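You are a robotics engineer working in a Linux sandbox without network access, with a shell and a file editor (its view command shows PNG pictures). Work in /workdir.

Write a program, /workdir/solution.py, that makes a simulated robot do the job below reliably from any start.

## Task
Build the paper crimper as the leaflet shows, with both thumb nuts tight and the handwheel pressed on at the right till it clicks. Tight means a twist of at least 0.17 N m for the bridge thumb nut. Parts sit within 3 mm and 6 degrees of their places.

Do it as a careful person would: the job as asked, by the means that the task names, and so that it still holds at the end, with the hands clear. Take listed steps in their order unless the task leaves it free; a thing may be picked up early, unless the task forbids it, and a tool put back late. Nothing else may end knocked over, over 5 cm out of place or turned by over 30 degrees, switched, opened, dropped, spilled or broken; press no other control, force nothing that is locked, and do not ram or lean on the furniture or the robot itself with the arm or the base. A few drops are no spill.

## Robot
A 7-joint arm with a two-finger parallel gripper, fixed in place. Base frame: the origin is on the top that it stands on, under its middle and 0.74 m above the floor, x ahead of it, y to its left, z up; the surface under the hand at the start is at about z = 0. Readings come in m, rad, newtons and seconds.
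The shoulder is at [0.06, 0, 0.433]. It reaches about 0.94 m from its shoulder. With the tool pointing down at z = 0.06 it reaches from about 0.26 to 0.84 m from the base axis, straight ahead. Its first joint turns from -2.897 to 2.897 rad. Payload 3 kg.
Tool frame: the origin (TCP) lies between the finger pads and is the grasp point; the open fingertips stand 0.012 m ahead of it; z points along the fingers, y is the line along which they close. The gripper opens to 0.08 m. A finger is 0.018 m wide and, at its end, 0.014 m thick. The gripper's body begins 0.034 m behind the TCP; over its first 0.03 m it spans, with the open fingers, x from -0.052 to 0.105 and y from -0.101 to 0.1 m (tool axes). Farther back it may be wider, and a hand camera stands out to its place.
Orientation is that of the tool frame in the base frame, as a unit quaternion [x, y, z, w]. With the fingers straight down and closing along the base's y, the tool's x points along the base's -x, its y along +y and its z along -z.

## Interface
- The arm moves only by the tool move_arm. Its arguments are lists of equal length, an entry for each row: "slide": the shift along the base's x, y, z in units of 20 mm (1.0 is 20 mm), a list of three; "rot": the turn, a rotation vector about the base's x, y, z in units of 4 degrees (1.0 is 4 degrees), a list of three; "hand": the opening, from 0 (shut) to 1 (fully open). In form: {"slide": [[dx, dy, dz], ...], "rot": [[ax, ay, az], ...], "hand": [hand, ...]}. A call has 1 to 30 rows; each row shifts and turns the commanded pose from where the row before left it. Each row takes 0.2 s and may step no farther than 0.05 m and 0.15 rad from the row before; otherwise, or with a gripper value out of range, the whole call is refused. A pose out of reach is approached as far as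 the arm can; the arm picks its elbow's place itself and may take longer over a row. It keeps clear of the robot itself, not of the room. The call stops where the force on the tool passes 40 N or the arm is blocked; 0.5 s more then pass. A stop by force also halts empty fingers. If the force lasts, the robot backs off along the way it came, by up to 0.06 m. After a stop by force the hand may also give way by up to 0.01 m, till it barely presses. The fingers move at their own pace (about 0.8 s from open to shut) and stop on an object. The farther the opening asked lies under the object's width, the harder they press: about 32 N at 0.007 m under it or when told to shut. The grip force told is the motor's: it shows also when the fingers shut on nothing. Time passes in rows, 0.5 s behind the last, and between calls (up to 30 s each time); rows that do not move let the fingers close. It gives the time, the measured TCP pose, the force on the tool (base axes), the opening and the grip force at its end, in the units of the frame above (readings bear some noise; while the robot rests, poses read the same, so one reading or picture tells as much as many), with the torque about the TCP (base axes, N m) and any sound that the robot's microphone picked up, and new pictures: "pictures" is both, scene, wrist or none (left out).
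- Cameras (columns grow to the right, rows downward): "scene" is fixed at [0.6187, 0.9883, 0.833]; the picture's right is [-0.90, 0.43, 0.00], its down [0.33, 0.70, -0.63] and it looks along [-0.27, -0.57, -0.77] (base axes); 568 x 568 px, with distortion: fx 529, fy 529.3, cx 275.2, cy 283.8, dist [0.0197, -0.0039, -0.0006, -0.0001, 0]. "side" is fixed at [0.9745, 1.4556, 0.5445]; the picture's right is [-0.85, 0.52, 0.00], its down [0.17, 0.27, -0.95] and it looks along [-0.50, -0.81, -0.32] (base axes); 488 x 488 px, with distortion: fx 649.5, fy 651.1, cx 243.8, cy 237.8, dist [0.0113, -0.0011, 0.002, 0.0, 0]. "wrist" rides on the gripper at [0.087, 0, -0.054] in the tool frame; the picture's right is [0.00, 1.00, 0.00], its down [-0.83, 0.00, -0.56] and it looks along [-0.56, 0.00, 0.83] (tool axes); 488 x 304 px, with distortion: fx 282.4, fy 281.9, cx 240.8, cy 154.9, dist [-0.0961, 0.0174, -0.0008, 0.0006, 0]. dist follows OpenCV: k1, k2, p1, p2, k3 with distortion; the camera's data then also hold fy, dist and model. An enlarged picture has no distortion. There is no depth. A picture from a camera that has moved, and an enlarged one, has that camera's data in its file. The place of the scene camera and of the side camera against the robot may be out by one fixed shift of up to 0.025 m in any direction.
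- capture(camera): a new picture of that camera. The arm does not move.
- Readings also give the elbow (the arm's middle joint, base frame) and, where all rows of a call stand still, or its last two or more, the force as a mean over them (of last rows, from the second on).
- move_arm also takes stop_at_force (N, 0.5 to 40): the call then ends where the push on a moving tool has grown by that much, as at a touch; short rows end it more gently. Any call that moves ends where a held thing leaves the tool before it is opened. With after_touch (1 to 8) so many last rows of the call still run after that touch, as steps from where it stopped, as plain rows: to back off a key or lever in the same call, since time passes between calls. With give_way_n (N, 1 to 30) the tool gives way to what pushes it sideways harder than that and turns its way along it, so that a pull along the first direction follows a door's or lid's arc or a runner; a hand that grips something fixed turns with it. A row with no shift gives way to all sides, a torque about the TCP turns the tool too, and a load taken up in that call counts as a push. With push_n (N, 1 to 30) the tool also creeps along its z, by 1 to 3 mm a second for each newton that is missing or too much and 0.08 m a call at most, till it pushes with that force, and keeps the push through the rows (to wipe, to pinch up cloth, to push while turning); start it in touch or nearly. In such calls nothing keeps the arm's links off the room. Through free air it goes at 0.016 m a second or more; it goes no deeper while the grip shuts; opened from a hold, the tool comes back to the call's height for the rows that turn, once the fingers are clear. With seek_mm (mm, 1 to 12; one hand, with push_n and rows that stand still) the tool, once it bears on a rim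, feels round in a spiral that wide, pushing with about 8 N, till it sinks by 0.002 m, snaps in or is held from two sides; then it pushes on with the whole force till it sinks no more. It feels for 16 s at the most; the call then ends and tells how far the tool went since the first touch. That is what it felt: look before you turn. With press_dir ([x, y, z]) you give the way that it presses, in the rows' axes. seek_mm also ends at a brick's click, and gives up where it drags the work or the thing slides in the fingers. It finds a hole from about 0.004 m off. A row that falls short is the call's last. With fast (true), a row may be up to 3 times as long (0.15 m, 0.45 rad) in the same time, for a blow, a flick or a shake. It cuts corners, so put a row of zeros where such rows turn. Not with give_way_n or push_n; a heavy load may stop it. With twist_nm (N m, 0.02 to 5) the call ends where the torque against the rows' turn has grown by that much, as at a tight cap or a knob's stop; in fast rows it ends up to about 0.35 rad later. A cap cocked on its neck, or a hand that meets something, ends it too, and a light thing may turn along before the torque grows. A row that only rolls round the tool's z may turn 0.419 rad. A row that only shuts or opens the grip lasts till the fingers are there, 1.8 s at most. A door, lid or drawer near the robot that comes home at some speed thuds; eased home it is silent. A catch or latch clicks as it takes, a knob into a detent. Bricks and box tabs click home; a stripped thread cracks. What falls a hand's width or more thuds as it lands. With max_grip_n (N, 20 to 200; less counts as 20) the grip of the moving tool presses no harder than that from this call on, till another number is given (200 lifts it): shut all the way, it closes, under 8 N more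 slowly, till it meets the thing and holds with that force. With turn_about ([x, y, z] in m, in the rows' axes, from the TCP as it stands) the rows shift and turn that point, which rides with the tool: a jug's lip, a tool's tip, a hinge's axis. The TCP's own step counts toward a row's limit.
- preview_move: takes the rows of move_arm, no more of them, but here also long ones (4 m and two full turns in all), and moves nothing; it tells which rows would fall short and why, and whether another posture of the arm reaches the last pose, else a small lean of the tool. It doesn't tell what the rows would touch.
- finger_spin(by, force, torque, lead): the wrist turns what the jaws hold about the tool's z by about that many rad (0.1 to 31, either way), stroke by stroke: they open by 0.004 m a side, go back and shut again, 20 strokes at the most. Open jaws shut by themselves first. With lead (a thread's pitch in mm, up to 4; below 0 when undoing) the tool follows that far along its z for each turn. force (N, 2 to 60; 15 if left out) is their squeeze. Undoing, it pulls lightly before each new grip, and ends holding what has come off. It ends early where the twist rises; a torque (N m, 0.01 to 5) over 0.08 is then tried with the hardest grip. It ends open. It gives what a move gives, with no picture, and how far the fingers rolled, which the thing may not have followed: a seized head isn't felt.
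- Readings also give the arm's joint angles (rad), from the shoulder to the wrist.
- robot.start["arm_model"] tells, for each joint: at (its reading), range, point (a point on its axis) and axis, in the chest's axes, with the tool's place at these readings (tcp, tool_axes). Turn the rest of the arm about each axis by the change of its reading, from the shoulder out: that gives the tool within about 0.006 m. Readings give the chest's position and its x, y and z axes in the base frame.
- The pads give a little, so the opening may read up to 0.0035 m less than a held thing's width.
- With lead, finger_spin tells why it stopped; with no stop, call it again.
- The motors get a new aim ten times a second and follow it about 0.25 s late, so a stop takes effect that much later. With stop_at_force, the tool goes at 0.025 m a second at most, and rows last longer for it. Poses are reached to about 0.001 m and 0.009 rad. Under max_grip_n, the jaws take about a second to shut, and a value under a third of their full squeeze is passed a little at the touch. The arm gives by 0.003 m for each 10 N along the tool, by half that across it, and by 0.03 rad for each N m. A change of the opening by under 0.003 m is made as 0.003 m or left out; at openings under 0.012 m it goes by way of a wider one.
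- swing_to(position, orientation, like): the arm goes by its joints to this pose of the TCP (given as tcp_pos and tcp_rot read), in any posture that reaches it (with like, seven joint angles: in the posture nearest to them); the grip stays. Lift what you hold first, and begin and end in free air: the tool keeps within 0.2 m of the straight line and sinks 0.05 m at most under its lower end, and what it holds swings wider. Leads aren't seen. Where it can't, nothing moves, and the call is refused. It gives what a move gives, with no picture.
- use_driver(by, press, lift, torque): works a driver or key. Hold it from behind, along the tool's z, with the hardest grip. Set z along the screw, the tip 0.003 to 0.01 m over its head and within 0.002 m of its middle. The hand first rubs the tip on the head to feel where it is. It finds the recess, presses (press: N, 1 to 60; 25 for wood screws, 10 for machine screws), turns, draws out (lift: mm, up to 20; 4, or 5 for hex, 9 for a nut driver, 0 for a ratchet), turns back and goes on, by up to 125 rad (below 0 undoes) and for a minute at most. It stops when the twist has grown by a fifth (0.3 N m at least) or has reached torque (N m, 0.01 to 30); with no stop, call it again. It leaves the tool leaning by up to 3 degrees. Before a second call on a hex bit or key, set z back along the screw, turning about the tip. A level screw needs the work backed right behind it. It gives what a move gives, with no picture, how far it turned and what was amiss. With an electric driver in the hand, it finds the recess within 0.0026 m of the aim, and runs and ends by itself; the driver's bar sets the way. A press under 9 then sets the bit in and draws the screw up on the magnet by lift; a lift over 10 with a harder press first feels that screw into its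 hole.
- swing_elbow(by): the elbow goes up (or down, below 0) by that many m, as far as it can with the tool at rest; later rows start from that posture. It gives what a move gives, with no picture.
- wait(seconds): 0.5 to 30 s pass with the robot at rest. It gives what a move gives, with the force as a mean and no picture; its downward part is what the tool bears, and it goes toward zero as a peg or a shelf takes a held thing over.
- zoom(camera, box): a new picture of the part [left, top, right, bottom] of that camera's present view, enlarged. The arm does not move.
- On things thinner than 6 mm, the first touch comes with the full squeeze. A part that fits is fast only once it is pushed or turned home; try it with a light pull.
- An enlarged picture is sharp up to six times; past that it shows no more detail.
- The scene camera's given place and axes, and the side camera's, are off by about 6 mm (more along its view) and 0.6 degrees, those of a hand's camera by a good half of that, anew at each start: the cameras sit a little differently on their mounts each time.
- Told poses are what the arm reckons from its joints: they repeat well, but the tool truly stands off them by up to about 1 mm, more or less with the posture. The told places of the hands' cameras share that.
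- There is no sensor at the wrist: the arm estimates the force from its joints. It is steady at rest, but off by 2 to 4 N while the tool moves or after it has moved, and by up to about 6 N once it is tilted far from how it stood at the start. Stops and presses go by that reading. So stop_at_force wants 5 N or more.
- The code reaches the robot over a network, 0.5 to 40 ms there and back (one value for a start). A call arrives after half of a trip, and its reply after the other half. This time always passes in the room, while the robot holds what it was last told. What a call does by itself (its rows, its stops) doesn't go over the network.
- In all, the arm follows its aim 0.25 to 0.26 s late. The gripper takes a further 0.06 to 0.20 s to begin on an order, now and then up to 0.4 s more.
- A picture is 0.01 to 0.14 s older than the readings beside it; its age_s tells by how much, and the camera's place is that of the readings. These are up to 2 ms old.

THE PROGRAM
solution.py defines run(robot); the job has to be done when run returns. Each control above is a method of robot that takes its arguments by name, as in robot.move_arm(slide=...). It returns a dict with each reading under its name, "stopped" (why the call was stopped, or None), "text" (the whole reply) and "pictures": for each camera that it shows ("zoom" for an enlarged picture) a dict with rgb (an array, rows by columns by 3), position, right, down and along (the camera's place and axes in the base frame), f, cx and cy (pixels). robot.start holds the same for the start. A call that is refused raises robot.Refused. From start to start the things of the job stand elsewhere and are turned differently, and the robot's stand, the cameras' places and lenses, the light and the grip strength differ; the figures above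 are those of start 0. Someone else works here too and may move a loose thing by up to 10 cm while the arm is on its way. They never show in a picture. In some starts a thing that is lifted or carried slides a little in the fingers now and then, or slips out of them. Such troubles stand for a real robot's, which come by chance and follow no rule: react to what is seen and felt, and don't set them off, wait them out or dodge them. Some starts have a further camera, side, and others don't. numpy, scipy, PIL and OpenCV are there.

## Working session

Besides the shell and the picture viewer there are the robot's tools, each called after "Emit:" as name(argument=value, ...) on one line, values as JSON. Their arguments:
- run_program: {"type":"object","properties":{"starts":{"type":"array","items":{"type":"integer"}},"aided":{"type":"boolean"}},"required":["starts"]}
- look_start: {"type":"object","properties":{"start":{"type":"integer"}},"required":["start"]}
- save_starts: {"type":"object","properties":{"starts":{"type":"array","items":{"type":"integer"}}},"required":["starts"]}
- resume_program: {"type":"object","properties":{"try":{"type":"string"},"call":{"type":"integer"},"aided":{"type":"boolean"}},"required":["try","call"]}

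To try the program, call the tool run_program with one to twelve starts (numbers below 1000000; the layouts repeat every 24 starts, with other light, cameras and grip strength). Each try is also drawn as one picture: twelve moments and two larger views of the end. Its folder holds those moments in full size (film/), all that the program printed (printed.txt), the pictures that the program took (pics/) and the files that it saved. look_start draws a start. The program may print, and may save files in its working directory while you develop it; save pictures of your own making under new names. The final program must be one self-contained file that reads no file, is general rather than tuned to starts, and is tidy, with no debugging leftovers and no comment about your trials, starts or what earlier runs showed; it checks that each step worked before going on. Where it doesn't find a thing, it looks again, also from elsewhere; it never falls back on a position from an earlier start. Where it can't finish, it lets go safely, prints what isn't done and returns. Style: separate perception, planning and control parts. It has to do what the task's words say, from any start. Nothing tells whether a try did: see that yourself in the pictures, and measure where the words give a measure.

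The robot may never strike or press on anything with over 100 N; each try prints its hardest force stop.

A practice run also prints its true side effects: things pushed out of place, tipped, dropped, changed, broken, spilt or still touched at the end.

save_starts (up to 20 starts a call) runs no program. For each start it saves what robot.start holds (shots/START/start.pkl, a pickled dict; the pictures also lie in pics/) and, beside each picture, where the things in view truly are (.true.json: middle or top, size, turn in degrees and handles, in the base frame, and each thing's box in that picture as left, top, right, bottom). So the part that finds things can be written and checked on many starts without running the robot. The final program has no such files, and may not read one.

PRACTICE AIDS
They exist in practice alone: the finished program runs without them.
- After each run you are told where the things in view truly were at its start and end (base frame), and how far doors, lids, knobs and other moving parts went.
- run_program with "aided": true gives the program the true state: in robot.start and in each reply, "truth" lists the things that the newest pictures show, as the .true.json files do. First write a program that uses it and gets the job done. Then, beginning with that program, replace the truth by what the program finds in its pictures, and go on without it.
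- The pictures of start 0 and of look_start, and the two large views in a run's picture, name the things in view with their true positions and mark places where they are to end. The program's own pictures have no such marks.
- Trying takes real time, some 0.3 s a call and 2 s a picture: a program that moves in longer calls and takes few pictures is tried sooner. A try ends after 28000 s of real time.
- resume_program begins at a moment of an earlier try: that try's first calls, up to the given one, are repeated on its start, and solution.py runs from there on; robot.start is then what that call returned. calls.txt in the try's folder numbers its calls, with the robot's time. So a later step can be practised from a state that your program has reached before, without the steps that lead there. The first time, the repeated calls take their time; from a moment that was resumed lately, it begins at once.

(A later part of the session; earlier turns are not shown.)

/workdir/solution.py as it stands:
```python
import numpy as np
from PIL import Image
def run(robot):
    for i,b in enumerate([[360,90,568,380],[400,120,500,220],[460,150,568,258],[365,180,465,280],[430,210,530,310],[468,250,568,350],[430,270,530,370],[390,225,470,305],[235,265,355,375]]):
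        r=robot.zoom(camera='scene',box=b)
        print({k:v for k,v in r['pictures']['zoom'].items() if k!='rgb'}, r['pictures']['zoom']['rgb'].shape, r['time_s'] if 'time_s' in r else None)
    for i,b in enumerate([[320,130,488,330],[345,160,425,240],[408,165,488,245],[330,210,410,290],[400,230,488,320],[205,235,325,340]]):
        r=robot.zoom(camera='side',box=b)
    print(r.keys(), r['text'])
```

View /workdir/tmp/a.png

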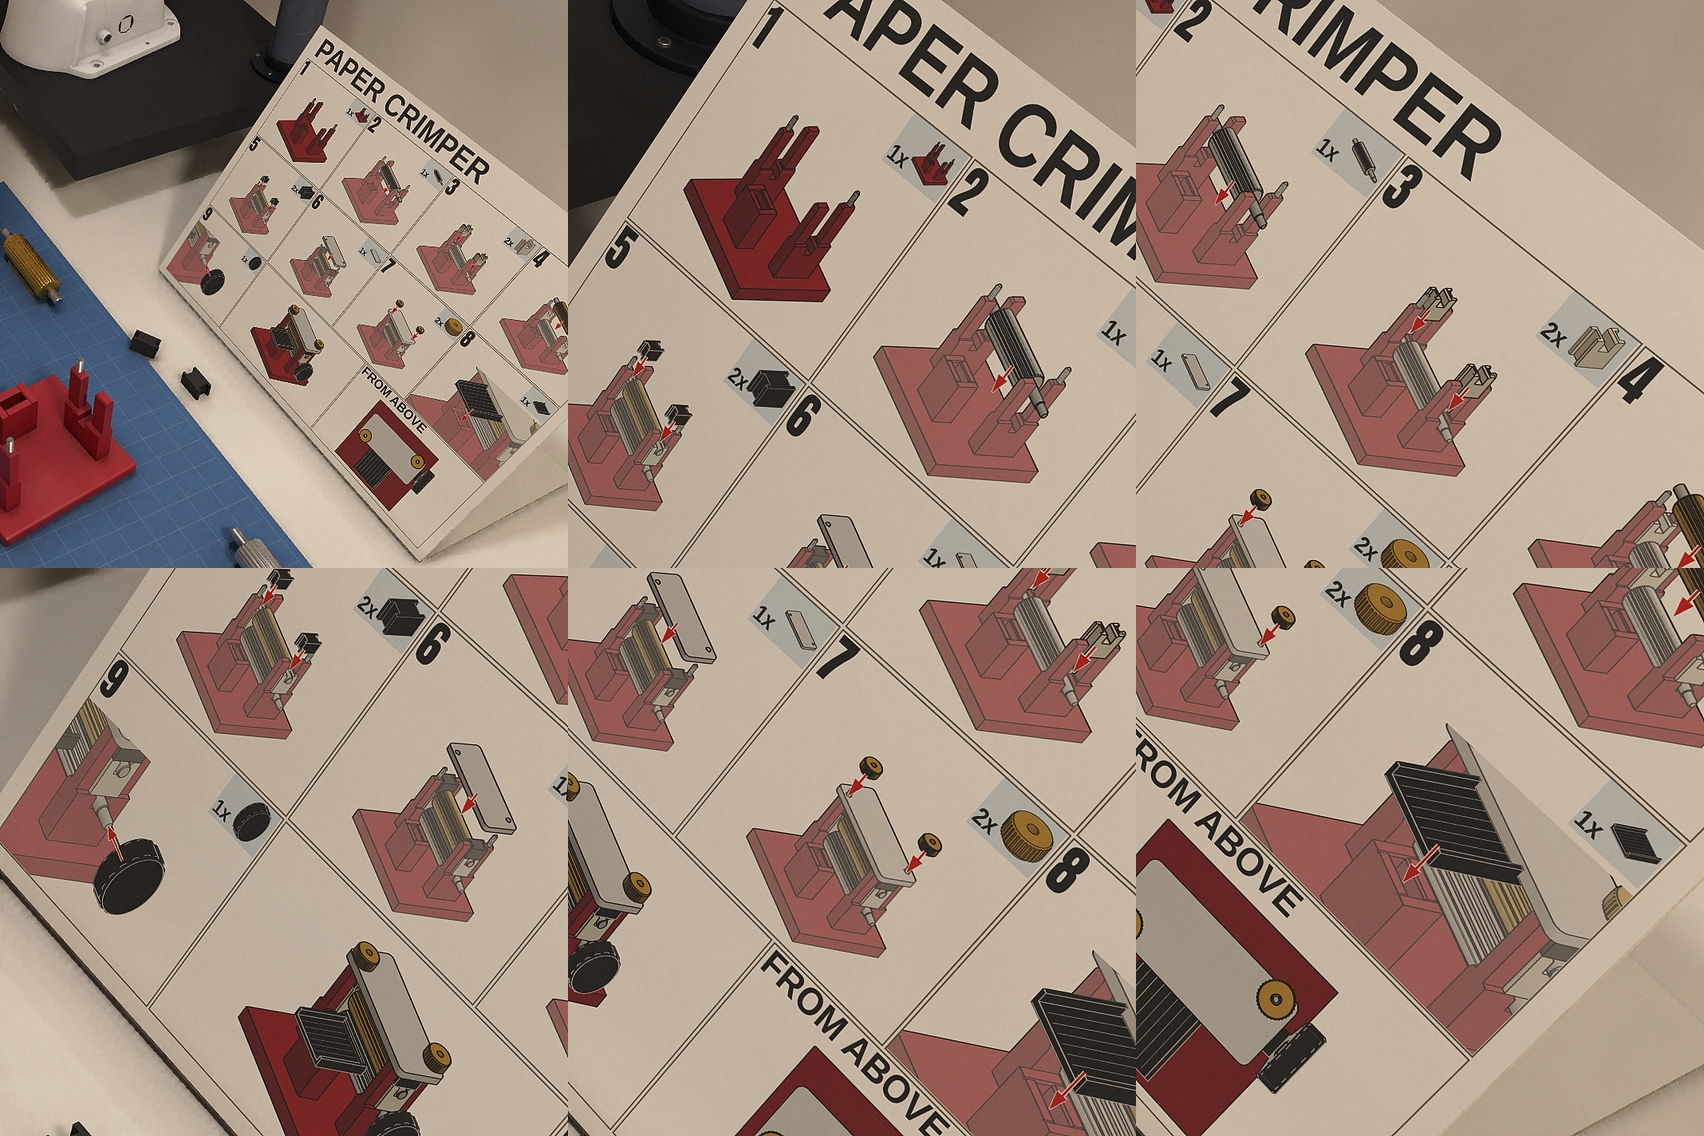

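View /workdir/tmp/b.png

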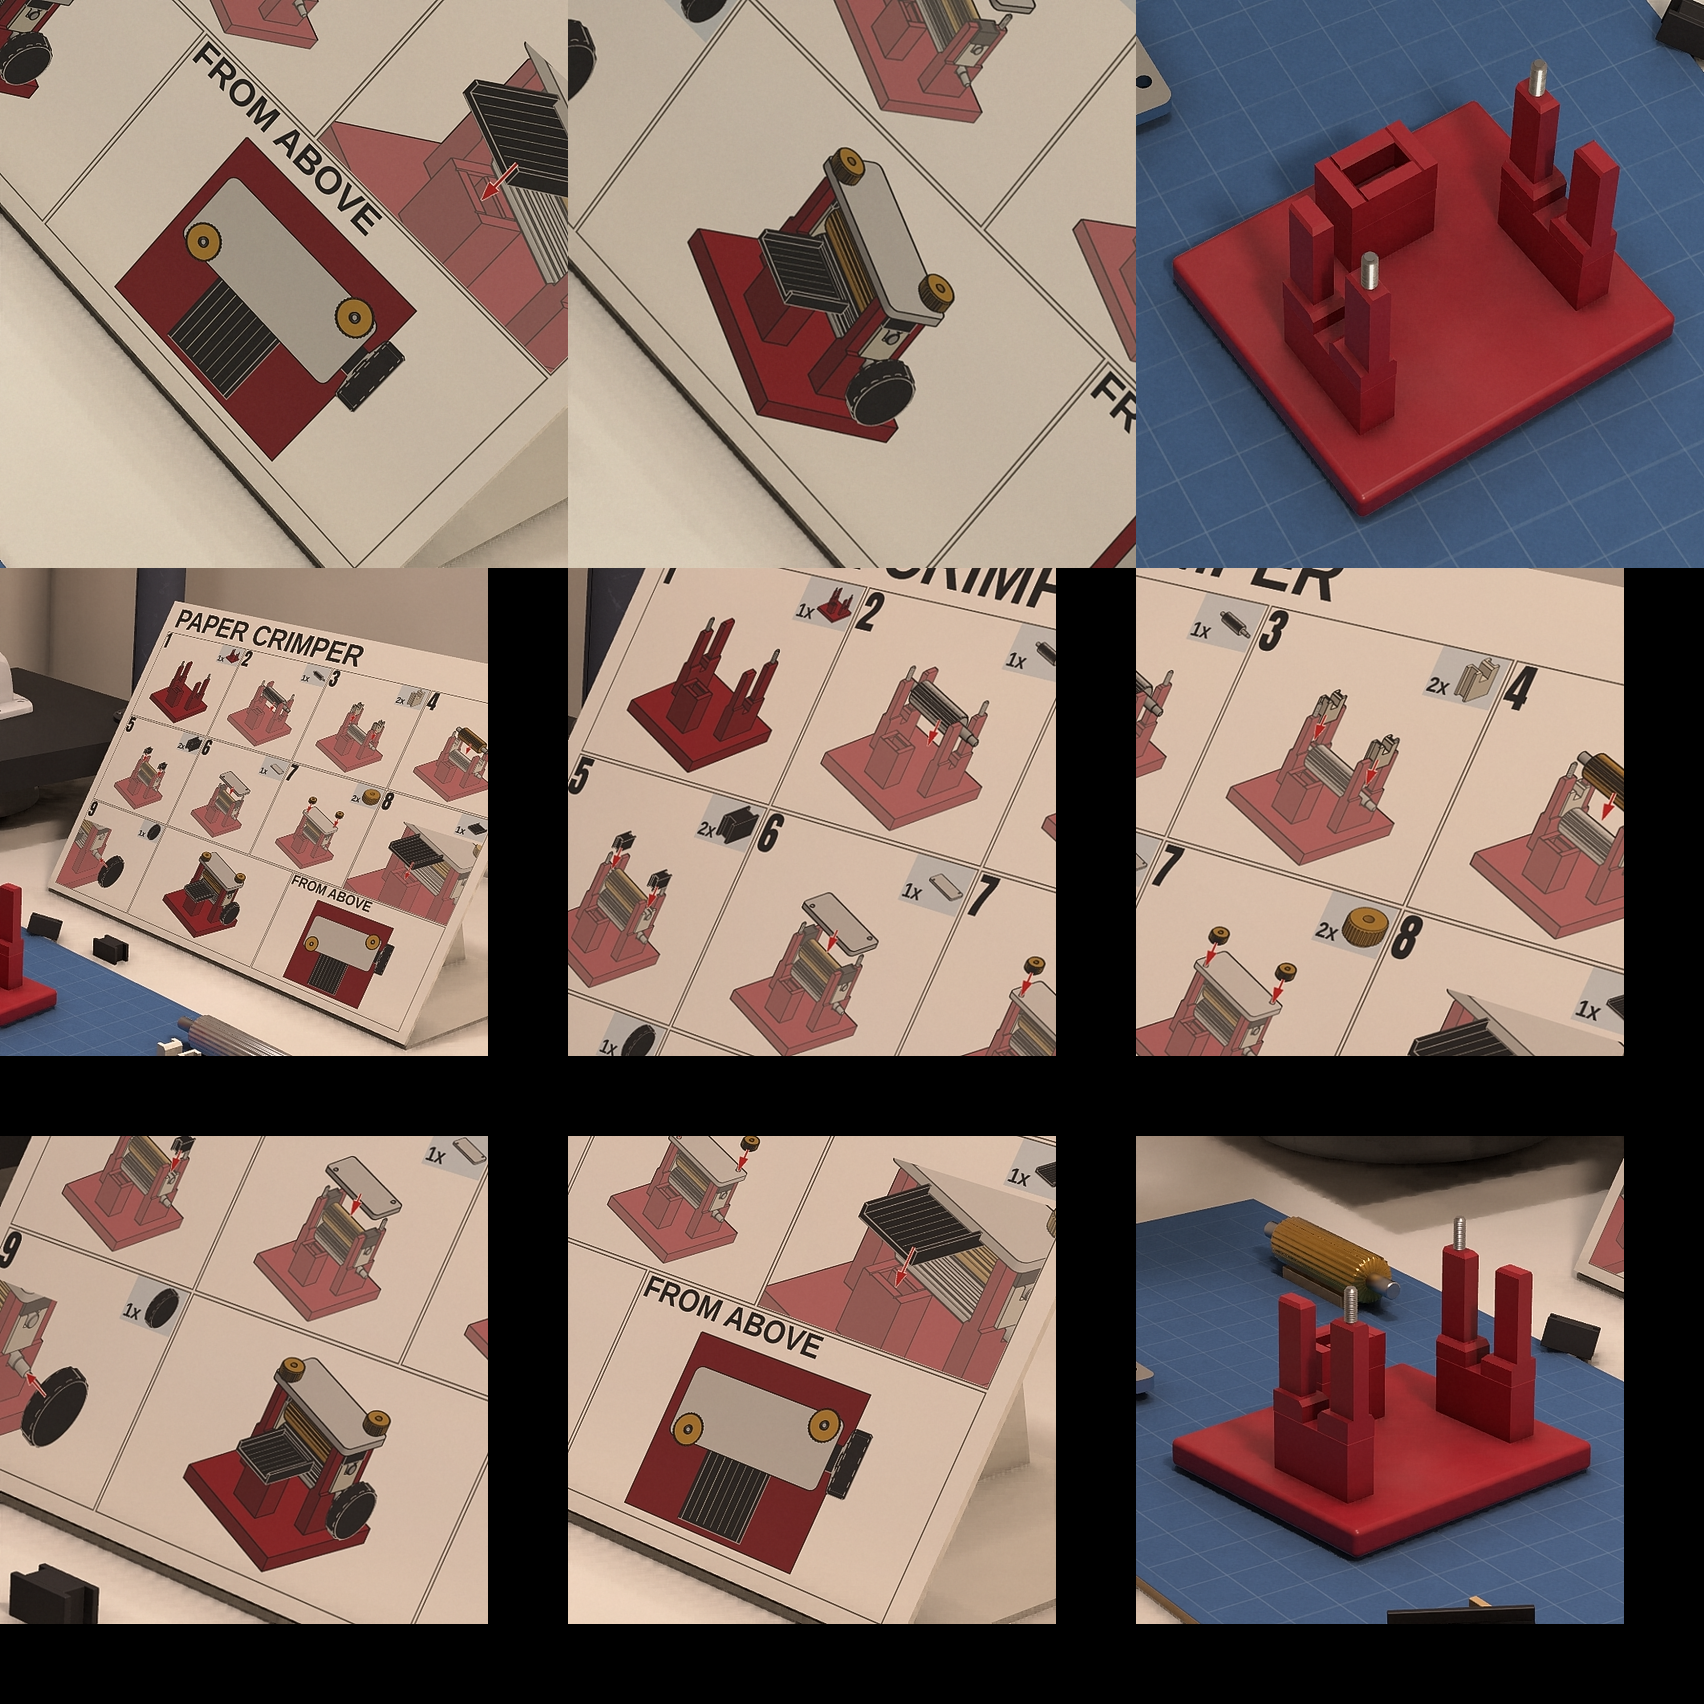

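```bash
cd /workdir; python3 -c "
import json,pickle
T={}
for i in range(12):
    t=json.load(open(f'shots/{i}/pics/000_scene.true.json'))['things']
    for x in t: T.setdefault(x['name'],[]).append((i,x))
    d=pickle.load(open(f'shots/{i}/start.pkl','rb'))
    print(i,d['tcp_pos'],d['tcp_rot'],d['joint angles'],d['chest position'],d['chest axes'][0],d['pictures']['scene']['position'],list(d['pictures']), d['pictures']['wrist']['rgb'].shape, d['pictures']['wrist']['f'])
for n,l in T.items():
    print(n,l[0][1]['size'])
    print('  '+'\n  '.join(f\"{i} {x['centre']} {x['yaw']} {x['tilt']}\" for i,x in l))
"
```

```text
0 [0.4133, 0.2544, 0.3983] [0.0, 1.0, 0.0, 0.0] [0.749, -0.3, -0.122, 2.484, -0.044, 0.956, 0.66] [0.0001, 0.0, 0.433] [1.0, -0.0002, 0.0] [0.6187 0.9883 0.833 ] ['scene', 'wrist', 'side'] (304, 488, 3) 282.4
1 [0.1541, -0.5243, 0.3413] [0.0, 1.0, 0.0, 0.0] [-1.379, 0.068, -0.012, 2.232, 0.002, 0.841, -1.395] [0.0002, -0.0001, 0.433] [1.0, -0.0004, 0.0] [ 1.0717 -0.6753  0.7125] ['scene', 'wrist', 'side'] (304, 488, 3) 282.4
2 [0.4416, -0.2002, 0.3576] [0.001, 1.0, 0.0, -0.001] [0.171, -0.311, -0.653, 2.545, -0.246, 0.864, -0.295] [0.0, 0.0, 0.4331] [1.0, -0.0004, 0.0] [ 0.0338 -0.7252  0.7658] ['scene', 'wrist', 'side'] (304, 488, 3) 282.4
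3 [0.5115, 0.003, 0.3597] [0.001, 1.0, 0.0, 0.0] [-0.009, -0.192, 0.016, 2.485, 0.003, 0.848, 0.005] [0.0, -0.0001, 0.4328] [1.0, -0.0004, 0.0] [ 0.0151 -0.5461  0.9266] ['scene', 'wrist', 'side'] (304, 488, 3) 282.4
4 [-0.0509, 0.5452, 0.3669] [0.0, 1.0, 0.0, 0.0] [2.056, 0.099, -0.29, 2.122, 0.035, 0.923, 1.747] [-0.0, -0.0001, 0.433] [1.0, -0.0002, 0.0] [0.5569 0.9449 0.8951] ['scene', 'wrist', 'side'] (304, 488, 3) 282.4
5 [0.4752, -0.0956, 0.3242] [0.0, 1.0, 0.001, -0.001] [0.269, -0.225, -0.506, 2.597, -0.159, 0.75, -0.108] [-0.0, -0.0001, 0.4329] [1.0, 0.0002, 0.0] [1.16   0.1924 0.7995] ['scene', 'wrist', 'side'] (304, 488, 3) 282.4
6 [0.3185, 0.2786, 0.3483] [0.0, 1.0, 0.0, 0.0] [0.771, -0.394, 0.052, 2.714, 0.028, 0.822, 0.801] [-0.0001, -0.0, 0.433] [1.0, 0.0002, 0.0] [1.2842 0.4509 1.129 ] ['scene', 'wrist', 'side'] (304, 488, 3) 282.4
7 [0.4381, 0.0062, 0.3242] [-0.001, 1.0, -0.001, 0.001] [0.012, -0.349, 0.003, 2.747, 0.0, 0.742, 0.014] [-0.0, -0.0001, 0.433] [1.0, 0.0002, 0.0] [1.1736 0.1923 0.8028] ['scene', 'wrist', 'side'] (304, 488, 3) 282.4
8 [0.2806, 0.26, 0.3992] [-0.001, 1.0, 0.0, 0.0] [0.84, -0.623, 0.026, 2.745, 0.019, 1.018, 0.852] [-0.0, 0.0, 0.4332] [1.0, 0.0002, 0.0] [1.1079 0.1638 0.8293] ['scene', 'wrist', 'side'] (304, 488, 3) 282.4
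9 [0.2109, -0.3434, 0.3337] [0.0, 1.0, 0.0, 0.0] [-1.131, -0.38, -0.028, 2.745, -0.014, 0.777, -1.147] [-0.0, 0.0001, 0.433] [1.0, 0.0, 0.0] [0.6279 0.3141 0.8312] ['scene', 'wrist', 'side'] (304, 488, 3) 282.4
10 [0.3029, 0.4448, 0.3397] [0.0, 1.0, 0.0, 0.0] [1.058, -0.002, 0.014, 2.325, 0.0, 0.819, 1.072] [0.0001, -0.0, 0.4331] [1.0, -0.0002, 0.0] [0.6331 0.9743 0.8243] ['scene', 'wrist', 'side'] (304, 488, 3) 282.4
11 [0.133, -0.5313, 0.3217] [0.001, 1.0, 0.0, 0.0] [-1.401, 0.108, -0.031, 2.238, 0.005, 0.796, -1.435] [-0.0001, 0.0001, 0.4331] [1.0, -0.0004, 0.0] [ 1.0686 -0.5169  0.715 ] ['scene', 'wrist', 'side'] (304, 488, 3) 282.4
paper crimper frame [0.15, 0.135, 0.116]
  0 [0.342, 0.498, 0.064] 9.0 0
  1 [0.501, -0.24, 0.064] 157.0 0
  2 [0.49, -0.271, 0.064] -57.0 0
  3 [0.51, -0.185, 0.064] -93.0 0
  4 [0.326, 0.471, 0.064] 88.0 0
  5 [0.5, 0.136, 0.064] 45.0 0
  6 [0.481, 0.141, 0.064] 94.0 0
  7 [0.46, 0.167, 0.064] 145.0 0
  8 [0.563, 0.062, 0.064] -43.0 0
  9 [0.242, -0.256, 0.064] -167.0 0
  10 [0.353, 0.429, 0.064] -26.0 0
  11 [0.431, -0.4, 0.064] -20.0 0
silver drive roller [0.028, 0.028, 0.14]
  0 [0.216, 0.723, 0.024] -5.0 90
  1 [0.697, -0.196, 0.024] -107.0 90
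  2 [0.723, -0.15, 0.024] -96.0 90
  3 [0.701, -0.161, 0.024] -111.0 90
  4 [0.235, 0.702, 0.024] -9.0 90
  5 [0.592, 0.366, 0.024] -55.0 90
  6 [0.592, 0.366, 0.024] -55.0 90
  7 [0.602, 0.373, 0.024] -56.0 90
  8 [0.615, 0.362, 0.024] -52.0 90
  9 [0.17, -0.028, 0.024] -11.0 90
  10 [0.23, 0.633, 0.024] -11.0 90
  11 [0.643, -0.208, 0.024] 89.0 90
gold top roller [0.028, 0.028, 0.124]
  0 [0.231, 0.275, 0.024] 2.0 90
  1 [0.25, -0.209, 0.024] -92.0 90
  2 [0.276, -0.167, 0.024] -87.0 90
  3 [0.254, -0.169, 0.024] -94.0 90
  4 [0.222, 0.254, 0.024] -1.0 90
  5 [0.276, 0.05, 0.024] -45.0 90
  6 [0.276, 0.05, 0.024] -44.0 90
  7 [0.292, 0.049, 0.024] -41.0 90
  8 [0.29, 0.054, 0.024] -45.0 90
  9 [0.174, -0.476, 0.024] 1.0 90
  10 [0.212, 0.186, 0.024] -4.0 90
  11 [0.195, -0.193, 0.024] -93.0 90
white bearing block [0.016, 0.028, 0.028]
  0 [0.465, 0.4, 0.02] 78.0 0
  0 [0.264, 0.701, 0.02] 0.0 0
  1 [0.173, -0.325, 0.02] 54.0 0
  1 [0.801, -0.188, 0.02] 42.0 0
  2 [0.288, -0.303, 0.02] -128.0 0
  2 [0.658, -0.298, 0.02] -88.0 0
  3 [0.155, -0.274, 0.02] -95.0 0
  3 [0.714, -0.247, 0.02] 3.0 0
  4 [0.482, 0.284, 0.02] 37.0 0
  4 [0.201, 0.48, 0.02] -164.0 0
  5 [0.349, 0.045, 0.02] -110.0 0
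  5 [0.602, 0.102, 0.02] 108.0 0
  6 [0.308, -0.097, 0.02] -11.0 0
  6 [0.677, 0.278, 0.02] -45.0 0
  7 [0.319, 0.137, 0.02] -62.0 0
  7 [0.55, 0.276, 0.02] 72.0 0
  8 [0.386, 0.113, 0.02] -59.0 0
  8 [0.561, 0.437, 0.014] 51.0 0
  9 [0.442, -0.376, 0.02] -149.0 0
  9 [0.187, -0.139, 0.02] -128.0 0
  10 [0.47, 0.125, 0.02] -10.0 0
  10 [0.206, 0.39, 0.02] -91.0 0
  11 [0.099, -0.363, 0.02] 134.0 0
  11 [0.756, -0.325, 0.02] 100.0 0
black pressure block [0.016, 0.028, 0.016]
  0 [0.17, 0.42, 0.013] -132.0 18
  0 [0.148, 0.484, 0.008] -177.0 0
  1 [0.378, -0.372, 0.014] -116.0 0
  1 [0.674, -0.336, 0.014] -88.0 0
  2 [0.361, -0.404, 0.014] -98.0 0
  2 [0.73, -0.337, 0.014] 142.0 0
  3 [0.345, -0.431, 0.014] 16.0 0
  3 [0.748, -0.407, 0.014] 78.0 0
  4 [0.227, 0.36, 0.014] -24.0 0
  4 [0.396, 0.702, 0.014] 112.0 0
  5 [0.385, 0.156, 0.014] 161.0 0
  5 [0.826, 0.283, 0.014] -116.0 0
  6 [0.266, -0.032, 0.014] 51.0 0
  6 [0.788, 0.344, 0.014] -174.0 0
  7 [0.435, 0.045, 0.014] -132.0 0
  7 [0.83, 0.327, 0.014] -35.0 0
  8 [0.389, -0.159, 0.014] 134.0 0
  8 [0.785, 0.376, 0.014] 39.0 0
  9 [0.301, -0.577, 0.014] 119.0 0
  9 [0.359, 0.112, 0.014] 81.0 0
  10 [0.421, 0.098, 0.014] 168.0 0
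  10 [0.171, 0.594, 0.012] 79.0 16
  11 [0.326, -0.168, 0.014] -79.0 0
  11 [0.497, -0.174, 0.014] 141.0 0
silver bridge [0.132, 0.054, 0.007]
  0 [0.42, 0.302, 0.017] 92.0 0
  1 [0.275, -0.398, 0.017] 2.0 0
  2 [0.303, -0.356, 0.017] 2.0 0
  3 [0.277, -0.358, 0.017] 1.0 0
  4 [0.412, 0.268, 0.017] 88.0 0
  5 [0.424, -0.071, 0.017] 45.0 0
  6 [0.424, -0.071, 0.017] 45.0 0
  7 [0.444, -0.068, 0.017] 46.0 0
  8 [0.436, -0.07, 0.017] 43.0 0
  9 [0.364, -0.454, 0.017] 91.0 0
  10 [0.403, 0.198, 0.017] 88.0 0
  11 [0.209, -0.384, 0.017] -2.0 0
black feed plate [0.056, 0.06, 0.025]
  0 [0.432, 0.698, 0.019] 59.0 3
  1 [0.817, -0.275, 0.019] -22.0 0
  2 [0.673, -0.406, 0.019] -72.0 0
  3 [0.575, -0.363, 0.019] -168.0 0
  4 [0.46, 0.614, 0.019] -80.0 3
  5 [0.714, 0.13, 0.019] -111.0 0
  6 [0.686, 0.191, 0.02] 45.0 0
  7 [0.684, 0.144, 0.019] 91.0 0
  8 [0.45, 0.204, 0.019] -175.0 0
  9 [0.403, -0.194, 0.019] 37.0 0
  10 [0.345, 0.757, 0.019] 162.0 0
  11 [0.589, -0.422, 0.019] -95.0 2
bridge thumb nut [0.025, 0.025, 0.012]
  0 [0.36, 0.177, 0.012] -131.0 0
  0 [0.277, 0.75, 0.012] -144.0 0
  1 [0.141, -0.269, 0.012] 128.0 0
  1 [0.725, -0.243, 0.012] 122.0 0
  2 [0.177, -0.266, 0.012] -173.0 0
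  2 [0.747, -0.217, 0.012] 19.0 0
  3 [0.155, -0.317, 0.012] 22.0 0
  3 [0.789, -0.276, 0.012] 170.0 0
  4 [0.28, 0.232, 0.012] 23.0 0
  4 [0.264, 0.802, 0.012] 128.0 0
  5 [0.315, -0.153, 0.012] -123.0 0
  5 [0.708, 0.308, 0.012] -85.0 0
  6 [0.251, -0.091, 0.012] -86.0 0
  6 [0.636, 0.332, 0.012] -44.0 0
  7 [0.35, -0.071, 0.012] -105.0 0
  7 [0.768, 0.41, 0.012] 175.0 0
  8 [0.368, -0.055, 0.012] -108.0 0
  8 [0.751, 0.335, 0.012] -56.0 0
  9 [0.292, -0.532, 0.012] -155.0 0
  9 [0.301, 0.028, 0.012] -140.0 0
  10 [0.337, 0.142, 0.012] -147.0 0
  10 [0.391, 0.617, 0.012] -82.0 0
  11 [0.088, -0.244, 0.012] 132.0 0
  11 [0.739, -0.267, 0.012] 125.0 0
black handwheel [0.05, 0.05, 0.024]
  0 [0.404, 0.777, 0.034] -88.0 90
  1 [0.751, -0.385, 0.034] 179.0 90
  2 [0.778, -0.338, 0.034] -178.0 90
  3 [0.753, -0.35, 0.034] 178.0 90
  4 [0.427, 0.744, 0.034] -92.0 90
  5 [0.761, 0.266, 0.034] -135.0 90
  6 [0.761, 0.266, 0.034] -136.0 90
  7 [0.772, 0.277, 0.034] -136.0 90
  8 [0.781, 0.257, 0.034] -134.0 90
  9 [0.359, 0.022, 0.034] -91.0 90
  10 [0.422, 0.674, 0.034] -91.0 90
  11 [0.685, -0.399, 0.034] 116.0 90
blue project board [0.76, 0.32, 0.022]
  2 [0.499, -0.269, 0.011] 2.0 0
  5 [0.509, 0.127, 0.011] 45.0 0
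  6 [0.509, 0.127, 0.011] 45.0 0
  7 [0.524, 0.132, 0.011] 46.0 0
  9 [0.282, -0.255, 0.011] 91.0 0
  10 [0.331, 0.401, 0.011] 88.0 0
paper crimper leaflet [0.42, 0.193, 0.265]
  2 [0.469, 0.065, 0.133] -2.0 0
  3 [0.441, 0.042, 0.133] 8.0 0
  4 [-0.02, 0.49, 0.133] 105.0 0
  6 [0.312, 0.365, 0.133] 53.0 0
  8 [0.325, 0.406, 0.133] 41.0 0
  9 [-0.035, -0.367, 0.133] 94.0 0
  10 [-0.019, 0.455, 0.133] 100.0 0
```

View /workdir/tmp/s1.png

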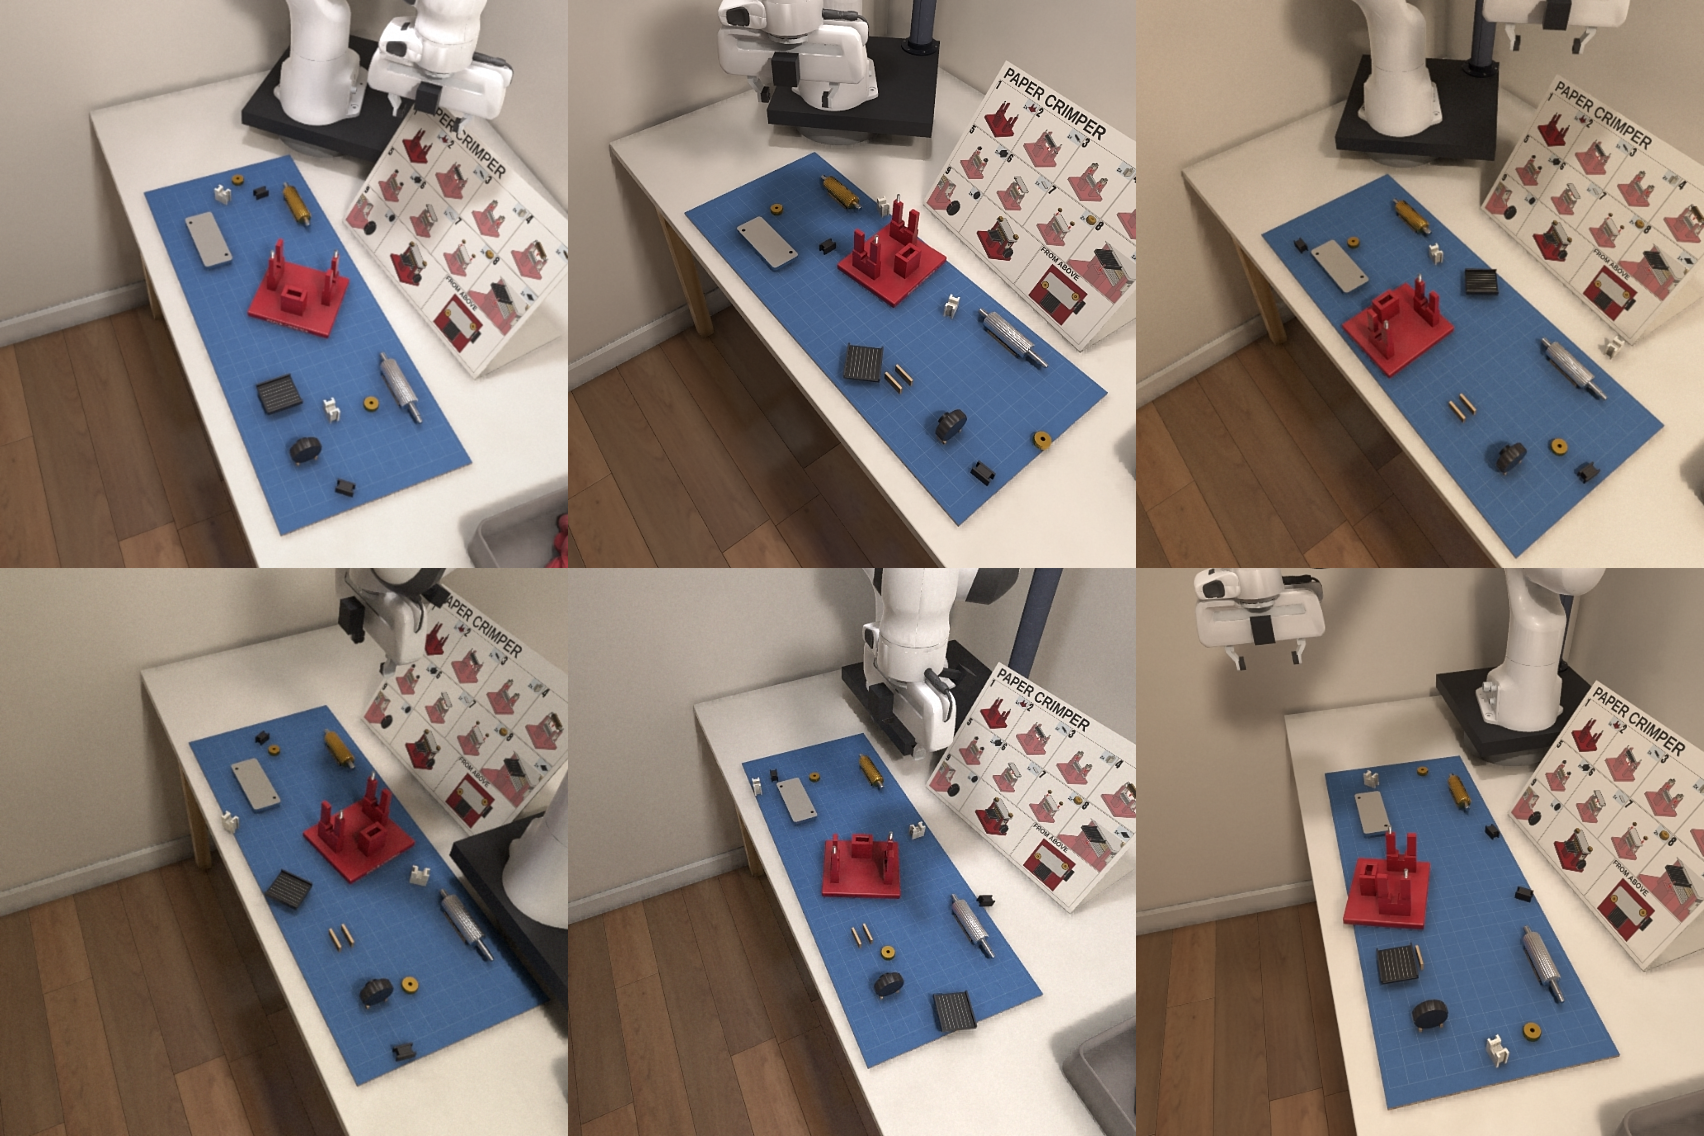

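```bash
mkdir -p /workdir/dev; cd /workdir; cat > dev/base.py <<'EOF'
import numpy as np, pickle, time
from scipy.spatial.transform import Rotation as Rot
def Rz(a):
    c,s=np.cos(a),np.sin(a); return np.array([[c,-s,0],[s,c,0],[0,0,1.]])
def rv(v): return Rot.from_rotvec(v).as_matrix()
def lg(R): return Rot.from_matrix(R).as_rotvec()
DOWN=np.diag([-1.,1,-1])
def down(yaw,pitch=0.): return Rz(yaw)@DOWN@rv([0,pitch,0])
CAMP=np.array([0.087,0,-0.054]); CAMA=np.array([-0.5629,0,0.8266])
class Bot:
    def __init__(s,robot):
        s.r=robot; s.log=[]; s.hand=1.0; s.take(robot.start,'start')
    def take(s,o,tag=''):
        if 'tcp_pos' in o:
            s.p=np.array(o['tcp_pos']); s.R=Rot.from_quat(o['tcp_rot']).as_matrix(); s.q=np.array(o['joint angles']); s.o=o
        if o.get('truth'): s.truth=o['truth']
        s.log.append(dict(tag=tag,p=s.p,R=s.R,q=s.q,text=o['text'],w=s.o['gripper_width'],truth=o.get('truth'),pics=o.get('pictures',{})))
        return o
    def rows(s,dp,dr,n,hand=None,**kw):
        if hand is not None: s.hand=hand
        kw.setdefault('pictures','none')
        return s.take(s.r.move_arm(slide=[list(map(float,dp/n/0.02))]*n,rot=[list(map(float,dr/n/np.radians(4)))]*n,hand=[s.hand]*n,**kw))
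    def go(s,p,R,step=0.04,hand=None,turn=None,**kw):
        dp=np.array(p)-s.p; dr=lg(R@s.R.T)
        n=int(max(1,np.ceil(np.linalg.norm(dp)/step),np.ceil(np.linalg.norm(dr)/0.14)))
        return s.rows(dp,dr,min(n,30),hand,**kw)
    def yaw(s):
        y=s.R[:,1]; return np.arctan2(-y[0],y[1])
    def goyaw(s,p,yaw,pitch=0.):
        az=np.arctan2(p[1],p[0]-0.06); az0=np.arctan2(s.p[1],s.p[0]-0.06)
        d=(yaw-s.yaw()+np.pi)%(2*np.pi)-np.pi
        c=[d,d-2*np.pi,d+2*np.pi]
        d=min(c,key=lambda d:abs(s.q[6]+az-az0-d+0.785))
        y0=s.yaw(); p0=s.p.copy()
        k=int(np.ceil(abs(d)/2.5)) or 1
        for i in range(1,k+1):
            s.go(p0+(np.array(p)-p0)*i/k,down(y0+d*i/k,pitch))
        e=np.linalg.norm(s.p-p),np.linalg.norm(lg(down(yaw,pitch)@s.R.T))
        if e[0]>0.003 or e[1]>0.03: print('short',e,s.q,s.o['text'][:300])
    def view(s,X,yaw,dist,pitch=0.):
        R=down(yaw,pitch); return np.array(X)-R@CAMA*dist-R@CAMP
    def zoom_at(s,X,half,tag,cam='wrist'):
        c=s.r.start['pictures'][cam]
        if cam=='wrist':
            v=s.R.T@(np.array(X)-s.p)-CAMP; d=v@CAMA; u=v[1]/d; w=(v@np.array([-0.8266,0,-0.5629]))/d
        else:
            v=np.array(X)-c['position']; d=v@c['along']; u=v@c['right']/d; w=v@c['down']/d
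        H,W=c['rgb'].shape[:2]
        u=c['cx']+c['f']*u; w=c['cy']+c['f']*w; h=half/d*c['f']; hh=h
        box=[int(max(0,u-h)),int(max(0,w-hh)),int(min(W,u+h)),int(min(H,w+hh))]
        o=s.take(s.r.zoom(camera=cam,box=box),tag)
        print(tag,box,o['text'],o['pictures']['zoom']['rgb'].shape)
        return o
    def cap(s,cam,tag): return s.take(s.r.capture(camera=cam),tag)
    def save(s): pickle.dump(s.log,open('log.pkl','wb'))
    def thing(s,name,k=0):
        t=s.r.start['truth']; t=t['things'] if isinstance(t,dict) else t
        t=[x for x in t if name in x['name']][k]; return np.array(t['centre']),np.radians(t['yaw'])
EOF
cat > dev/e1.py <<'EOF'
def run(robot):
    import os,sys
    print(os.getcwd(),os.cpu_count(),sys.version); t=time.time(); a=np.random.rand(1000,1000); a@a; print(time.time()-t)
    b=Bot(robot)
    try:
        b.zoom_at(b.p+[0,0,0.06],0.14,'hand',cam='side'); b.zoom_at(b.p+[0,0,0.06],0.14,'hand',cam='scene')
        F,fy=b.thing('frame')
        for dy,pitch in [(0,0.6),(0,0),(90,0),(-90,0),(-45,-0.3),(45,-0.3),(135,-0.3)]:
            y=fy+np.radians(dy)
            p=b.view(F,y,0.27,pitch); b.goyaw(p,y,pitch)
            print(b.o['text'])
            b.zoom_at(F,0.1,f'frame')
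        for name,k,half in [('silver drive',0,.08),('gold',0,.08),('white',1,.03),('black pressure',0,.03),('silver bridge',0,.08),('feed',0,.05),('nut',1,.025),('handwheel',0,.04)]:
            X,ty=b.thing(name,k)
            for dy,pitch in [(0,0.6),(20,-0.3),(110,-0.3)]:
                y=ty+np.radians(dy)
                az=np.arctan2(X[1],X[0])
                if np.cos(y-az)<0: y+=np.pi
                p=b.view(X,y,0.26,pitch); 
                p[2]=max(p[2],0.06)
                b.go([b.p[0],b.p[1],0.22],b.R)
                b.goyaw([p[0],p[1],0.22],y,pitch); b.go(p,down(y,pitch))
                b.zoom_at(X,half,name)
    finally: b.save()
EOF
cat dev/base.py dev/e1.py > solution.py; python3 -c "
exec(open('dev/base.py').read())
for p in (0.6,0,-0.3):
    R=down(0,p); print(R@CAMA, -R@CAMA*0.26-R@CAMP, R@CAMP)
"
```

```text
[-0.00215205  0.         -1.00005967] [0.04187304 0.         0.1663235 ] [-0.0413135   0.          0.09369202]
[ 0.5629  0.     -0.8266] [-0.059354  0.        0.160916] [-0.087  0.     0.054]
[ 0.78203591  0.         -0.62333282] [-0.10425697  0.          0.13618862] [-0.09907237  0.          0.02587791]
```

Emit:
run_program(starts=[5], aided=true)

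```text
start 5: the program ran to its end; ended at 125 s after 115 calls; force stops 0; side effects: none; picture: runs/003_start5/film.png
truly, at the start (base frame, m): paper crimper frame middle [0.5, 0.136, 0.064], turned 45.0 degrees; silver drive roller middle [0.592, 0.366, 0.024], turned -55.0 degrees; gold top roller middle [0.276, 0.05, 0.024], turned -45.0 degrees; white bearing block middle [0.349, 0.045, 0.02], turned -110.0 degrees; black pressure block middle [0.385, 0.156, 0.014], turned 161.0 degrees; white bearing block middle [0.602, 0.102, 0.02], turned 108.0 degrees; black pressure block middle [0.826, 0.283, 0.014], turned -116.0 degrees; silver bridge middle [0.424, -0.071, 0.017], turned 45.0 degrees; black feed plate middle [0.714, 0.13, 0.019], turned -111.0 degrees; bridge thumb nut middle [0.315, -0.153, 0.012], turned -123.0 degrees; bridge thumb nut middle [0.708, 0.308, 0.012], turned -85.0 degrees; black handwheel middle [0.761, 0.266, 0.034], turned -135.0 degrees; blue project board middle [0.509, 0.127, 0.011], turned 45.0 degrees
truly, at the end (base frame, m): paper crimper frame middle [0.5, 0.136, 0.064], turned 45.0 degrees; silver drive roller middle [0.592, 0.366, 0.024], turned -55.0 degrees; gold top roller middle [0.276, 0.05, 0.024], turned -45.0 degrees; white bearing block middle [0.349, 0.045, 0.02], turned -110.0 degrees; black pressure block middle [0.385, 0.156, 0.014], turned 161.0 degrees; white bearing block middle [0.602, 0.102, 0.02], turned 108.0 degrees; black pressure block middle [0.826, 0.283, 0.014], turned -116.0 degrees; silver bridge middle [0.424, -0.071, 0.017], turned 45.0 degrees; black feed plate middle [0.714, 0.13, 0.019], turned -111.0 degrees; bridge thumb nut middle [0.315, -0.153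, 0.012], turned -123.0 degrees; bridge thumb nut middle [0.708, 0.308, 0.012], turned -85.0 degrees; black handwheel middle [0.761, 0.266, 0.034], turned -135.0 degrees; blue project board middle [0.509, 0.127, 0.011], turned 45.0 degrees; paper crimper leaflet middle [0.33, 0.428, 0.133], turned 37.0 degrees
1038687201)) [ 0.284  0.648  0.073  1.665  2.838 -0.571 -2.56 ] time_s: 114.0
tcp_pos: [0.6115, 0.1485, 0.2189]
tcp_rot: [0.004, 0.988, -0.01, 0.151]
ft_force: [-1.0, 0.3, -2.6]
ft_torque: [0.04, -0.15, -0.13]
gripper_width: 0.0801
grasp_force: 0.1
joint angles: [0.284, 0.648, 0.073, 1.665, 2.838, -0.571, -2.56]
elbow: [0.3039, 0.078, 0.635]
out of reach, approa
nut [371, 66, 420, 116] 5.76 times; it has an f, cx and cy of its own (308, 488, 3)
short (np.float64(0.06230698243286023), np.float64(0.2881438303936158)) [ 0.332  0.679  0.11   1.609  2.85  -0.569 -2.662] time_s: 116.5
tcp_pos: [0.6115, 0.2017, 0.2179]
tcp_rot: [-0.074, 0.985, 0.008, 0.158]
ft_force: [-1.7, -3.0, 0.2]
ft_torque: [0.24, -0.15, -0.01]
gripper_width: 0.0801
grasp_force: 0.1
joint angles: [0.332, 0.679, 0.11, 1.609, 2.85, -0.569, -2.662]
elbow: [0.3049, 0.0941, 0.6272]
out of reach, appr
nut [213, 126, 267, 180] 5.69 times; it has an f, cx and cy of its own (308, 488, 3)
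short (np.float64(0.18518124555722731), np.float64(0.9662295211482503)) [ 0.328  0.82   0.208  1.466  2.854 -0.578 -2.909] time_s: 119.4
tcp_pos: [0.6121, 0.2632, 0.1829]
tcp_rot: [-0.214, 0.965, 0.032, 0.149]
ft_force: [-0.8, -1.6, -1.5]
ft_torque: [0.2, -0.24, -0.14]
gripper_width: 0.0801
grasp_force: 0.0
joint angles: [0.328, 0.82, 0.208, 1.466, 2.854, -0.578, -2.909]
elbow: [0.325, 0.1079, 0.59]
out of reach, approa
handwheel [143, 123, 221, 200] 3.94 times; it has an f, cx and cy of its own (308, 488, 3)
short (np.float64(0.1310897118506923), np.float64(0.646523734561305)) [ 0.269  0.794  0.255  1.485  2.833 -0.571 -2.976] time_s: 121.7
tcp_pos: [0.6185, 0.2546, 0.1957]
tcp_rot: [-0.239, 0.957, 0.036, 0.158]
ft_force: [-0.6, -2.1, -0.5]
ft_torque: [0.13, 0.02, -0.15]
gripper_width: 0.0801
grasp_force: 0.2
joint angles: [0.269, 0.794, 0.255, 1.485, 2.833, -0.571, -2.976]
elbow: [0.3259, 0.095, 0.598]
out of reach, appr
handwheel [151, 103, 230, 182] 3.85 times; it has an f, cx and cy of its own (308, 488, 3)
short (np.float64(0.07008303604258817), np.float64(0.8922330190610066)) [ 0.248  0.787  0.274  1.463  2.806 -0.579 -2.937] time_s: 124.3
tcp_pos: [0.6315, 0.2503, 0.2093]
tcp_rot: [-0.222, 0.959, 0.038, 0.17]
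ft_force: [-0.6, -2.0, -2.0]
ft_torque: [0.17, -0.27, 0.0]
gripper_width: 0.0801
grasp_force: 0.0
joint angles: [0.248, 0.787, 0.274, 1.463, 2.806, -0.579, -2.937]
elbow: [0.3261, 0.0899, 0.6]
out of reach, approac
handwheel [170, 90, 248, 168] 3.90 times; it has an f, cx and cy of its own (308, 488, 3)
```

```bash
cd /workdir; ls runs/003_start5 runs/003_start5/pics | head -20; grep -E "^short|times|^/|^[0-9]" runs/003_start5/printed.txt | cut -c1-170; sed -n 5,20p runs/003_start5/printed.txt; grep "out of reach" runs/003_start5/printed.txt | head -3
```

```text
runs/003_start5:
calls.txt
film
film.png
log.pkl
pics
printed.txt
solution.py

runs/003_start5/pics:
000_scene.json
000_scene.png
000_side.json
000_side.png
000_wrist.json
000_wrist.png
001_zoom.json
001_zoom.png
002_zoom.json
002_zoom.png
/workdir/runs/003_start5 2 3.13.15 (main, Aug  5 2026, 12:25:43) [GCC 15.3.0]
0.04767751693725586
hand [101, 52, 240, 191] 3.51 times; it has an f, cx and cy of its own (488, 488, 3)
hand [79, 0, 277, 178] 2.88 times; it has an f, cx and cy of its own (568, 568, 3)
frame [137, 51, 346, 260] 1.43 times; it has an f, cx and cy of its own (308, 488, 3)
frame [135, 49, 344, 258] 1.43 times; it has an f, cx and cy of its own (308, 488, 3)
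frame [136, 51, 345, 259] 1.44 times; it has an f, cx and cy of its own (308, 488, 3)
frame [135, 49, 344, 258] 1.43 times; it has an f, cx and cy of its own (308, 488, 3)
frame [137, 50, 346, 259] 1.43 times; it has an f, cx and cy of its own (308, 488, 3)
frame [134, 50, 343, 259] 1.43 times; it has an f, cx and cy of its own (308, 488, 3)
frame [137, 51, 346, 259] 1.44 times; it has an f, cx and cy of its own (308, 488, 3)
silver drive [154, 68, 327, 242] 1.74 times; it has an f, cx and cy of its own (308, 488, 3)
silver drive [154, 68, 328, 241] 1.75 times; it has an f, cx and cy of its own (308, 488, 3)
silver drive [154, 69, 328, 243] 1.74 times; it has an f, cx and cy of its own (308, 488, 3)
gold [153, 68, 327, 242] 1.73 times; it has an f, cx and cy of its own (308, 488, 3)
short (np.float64(0.1199886721778127), np.float64(0.7946425814724531)) [-2.229  0.667  1.861  3.028 -0.532  0.834  1.016] time_s: 47.4
gold [164, 69, 323, 228] 1.91 times; it has an f, cx and cy of its own (308, 488, 3)
short (np.float64(0.09311498004932321), np.float64(1.9326432514235468)) [-2.201  0.759  1.78   3.032 -0.681  0.876  1.1  ] time_s: 49.7
gold [163, 68, 322, 227] 1.91 times; it has an f, cx and cy of its own (308, 488, 3)
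white [205, 121, 271, 186] 4.72 times; it has an f, cx and cy of its own (308, 488, 3)
white [208, 122, 273, 187] 4.72 times; it has an f, cx and cy of its own (308, 488, 3)
white [209, 122, 274, 188] 4.65 times; it has an f, cx and cy of its own (308, 488, 3)
black pressure [208, 123, 274, 189] 4.65 times; it has an f, cx and cy of its own (308, 488, 3)
short (np.float64(0.029857015840897828), np.float64(0.19372756383829073)) [-0.298 -0.508  1.244  3.032  1.143  0.435 -0.11 ] time_s: 70.0
black pressure [207, 122, 272, 187] 4.72 times; it has an f, cx and cy of its own (308, 488, 3)
black pressure [209, 122, 274, 187] 4.72 times; it has an f, cx and cy of its own (308, 488, 3)
silver bridge [154, 67, 328, 241] 1.74 times; it has an f, cx and cy of its own (308, 488, 3)
silver bridge [153, 67, 328, 242] 1.72 times; it has an f, cx and cy of its own (308, 488, 3)
silver bridge [153, 66, 327, 240] 1.73 times; it has an f, cx and cy of its own (308, 488, 3)
short (np.float64(0.3093126920842713), np.float64(1.265331532754257)) [ 0.279  0.372 -0.051  2.197  2.847 -0.571 -2.719] time_s: 99.1
feed [283, 221, 353, 291] 4.11 times; it has an f, cx and cy of its own (308, 488, 3)
short (np.float64(0.18250196930341517), np.float64(1.1278281062595448)) [-0.066  0.487  0.22   1.972  2.868 -0.571 -3.255] time_s: 104.2
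feed [201, 155, 280, 234] 3.85 times; it has an f, cx and cy of its own (308, 488, 3)
feed [185, 101, 294, 209] 2.83 times; it has an f, cx and cy of its own (308, 488, 3)
short (np.float64(0.2316955089813964), np.float64(1.8097419708390867)) [ 0.246  0.639  0.091  1.677  2.848 -0.569 -2.623] time_s: 111.7
nut [375, 82, 422, 129] 6.19 times; it has an f, cx and cy of its own (308, 488, 3)
short (np.float64(0.2593480926251893), np.float64(1.123701038687201)) [ 0.284  0.648  0.073  1.665  2.838 -0.571 -2.56 ] time_s: 114.0
nut [371, 66, 420, 116] 5.76 times; it has an f, cx and cy of its own (308, 488, 3)
short (np.float64(0.06230698243286023), np.float64(0.2881438303936158)) [ 0.332  0.679  0.11   1.609  2.85  -0.569 -2.662] time_s: 116.5
nut [213, 126, 267, 180] 5.69 times; it has an f, cx and cy of its own (308, 488, 3)
short (np.float64(0.18518124555722731), np.float64(0.9662295211482503)) [ 0.328  0.82   0.208  1.466  2.854 -0.578 -2.909] time_s: 119.4
handwheel [143, 123, 221, 200] 3.94 times; it has an f, cx and cy of its own (308, 488, 3)
short (np.float64(0.1310897118506923), np.float64(0.646523734561305)) [ 0.269  0.794  0.255  1.485  2.833 -0.571 -2.976] time_s: 121.7
handwheel [151, 103, 230, 182] 3.85 times; it has an f, cx and cy of its own (308, 488, 3)
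short (np.float64(0.07008303604258817), np.float64(0.8922330190610066)) [ 0.248  0.787  0.274  1.463  2.806 -0.579 -2.937] time_s: 124.3
handwheel [170, 90, 248, 168] 3.90 times; it has an f, cx and cy of its own (308, 488, 3)
time_s: 2.9
tcp_pos: [0.5297, 0.1648, 0.2404]
tcp_rot: [-0.363, 0.883, -0.114, -0.274]
ft_force: [-1.8, -2.7, -1.1]
ft_torque: [0.23, -0.18, -0.24]
gripper_width: 0.0801
grasp_force: 0.1
joint angles: [0.56, 0.445, -0.155, 1.951, -0.154, 1.318, -0.298]
elbow: [0.245, 0.1001, 0.683]
joints allow a turn about the tool's z of: [3.142, -3.491]
chest position: [-0.0, -0.0001, 0.4329]
chest axes: [[1.0, 0.0, 0.0], [0.0, 1.0, 0.0], [0.0, 0.0, 1.0]]
frame [137, 51, 346, 260] 1.43 times; it has an f, cx and cy of its own (308, 488, 3)
time_s: 5.4
tcp_pos: [0.4541, 0.091, 0.2333]
tcp_rot: [-0.385, 0.923, -0.001, 0.001]
out of reach, app
out of reach, approache
out of reach, approa
```

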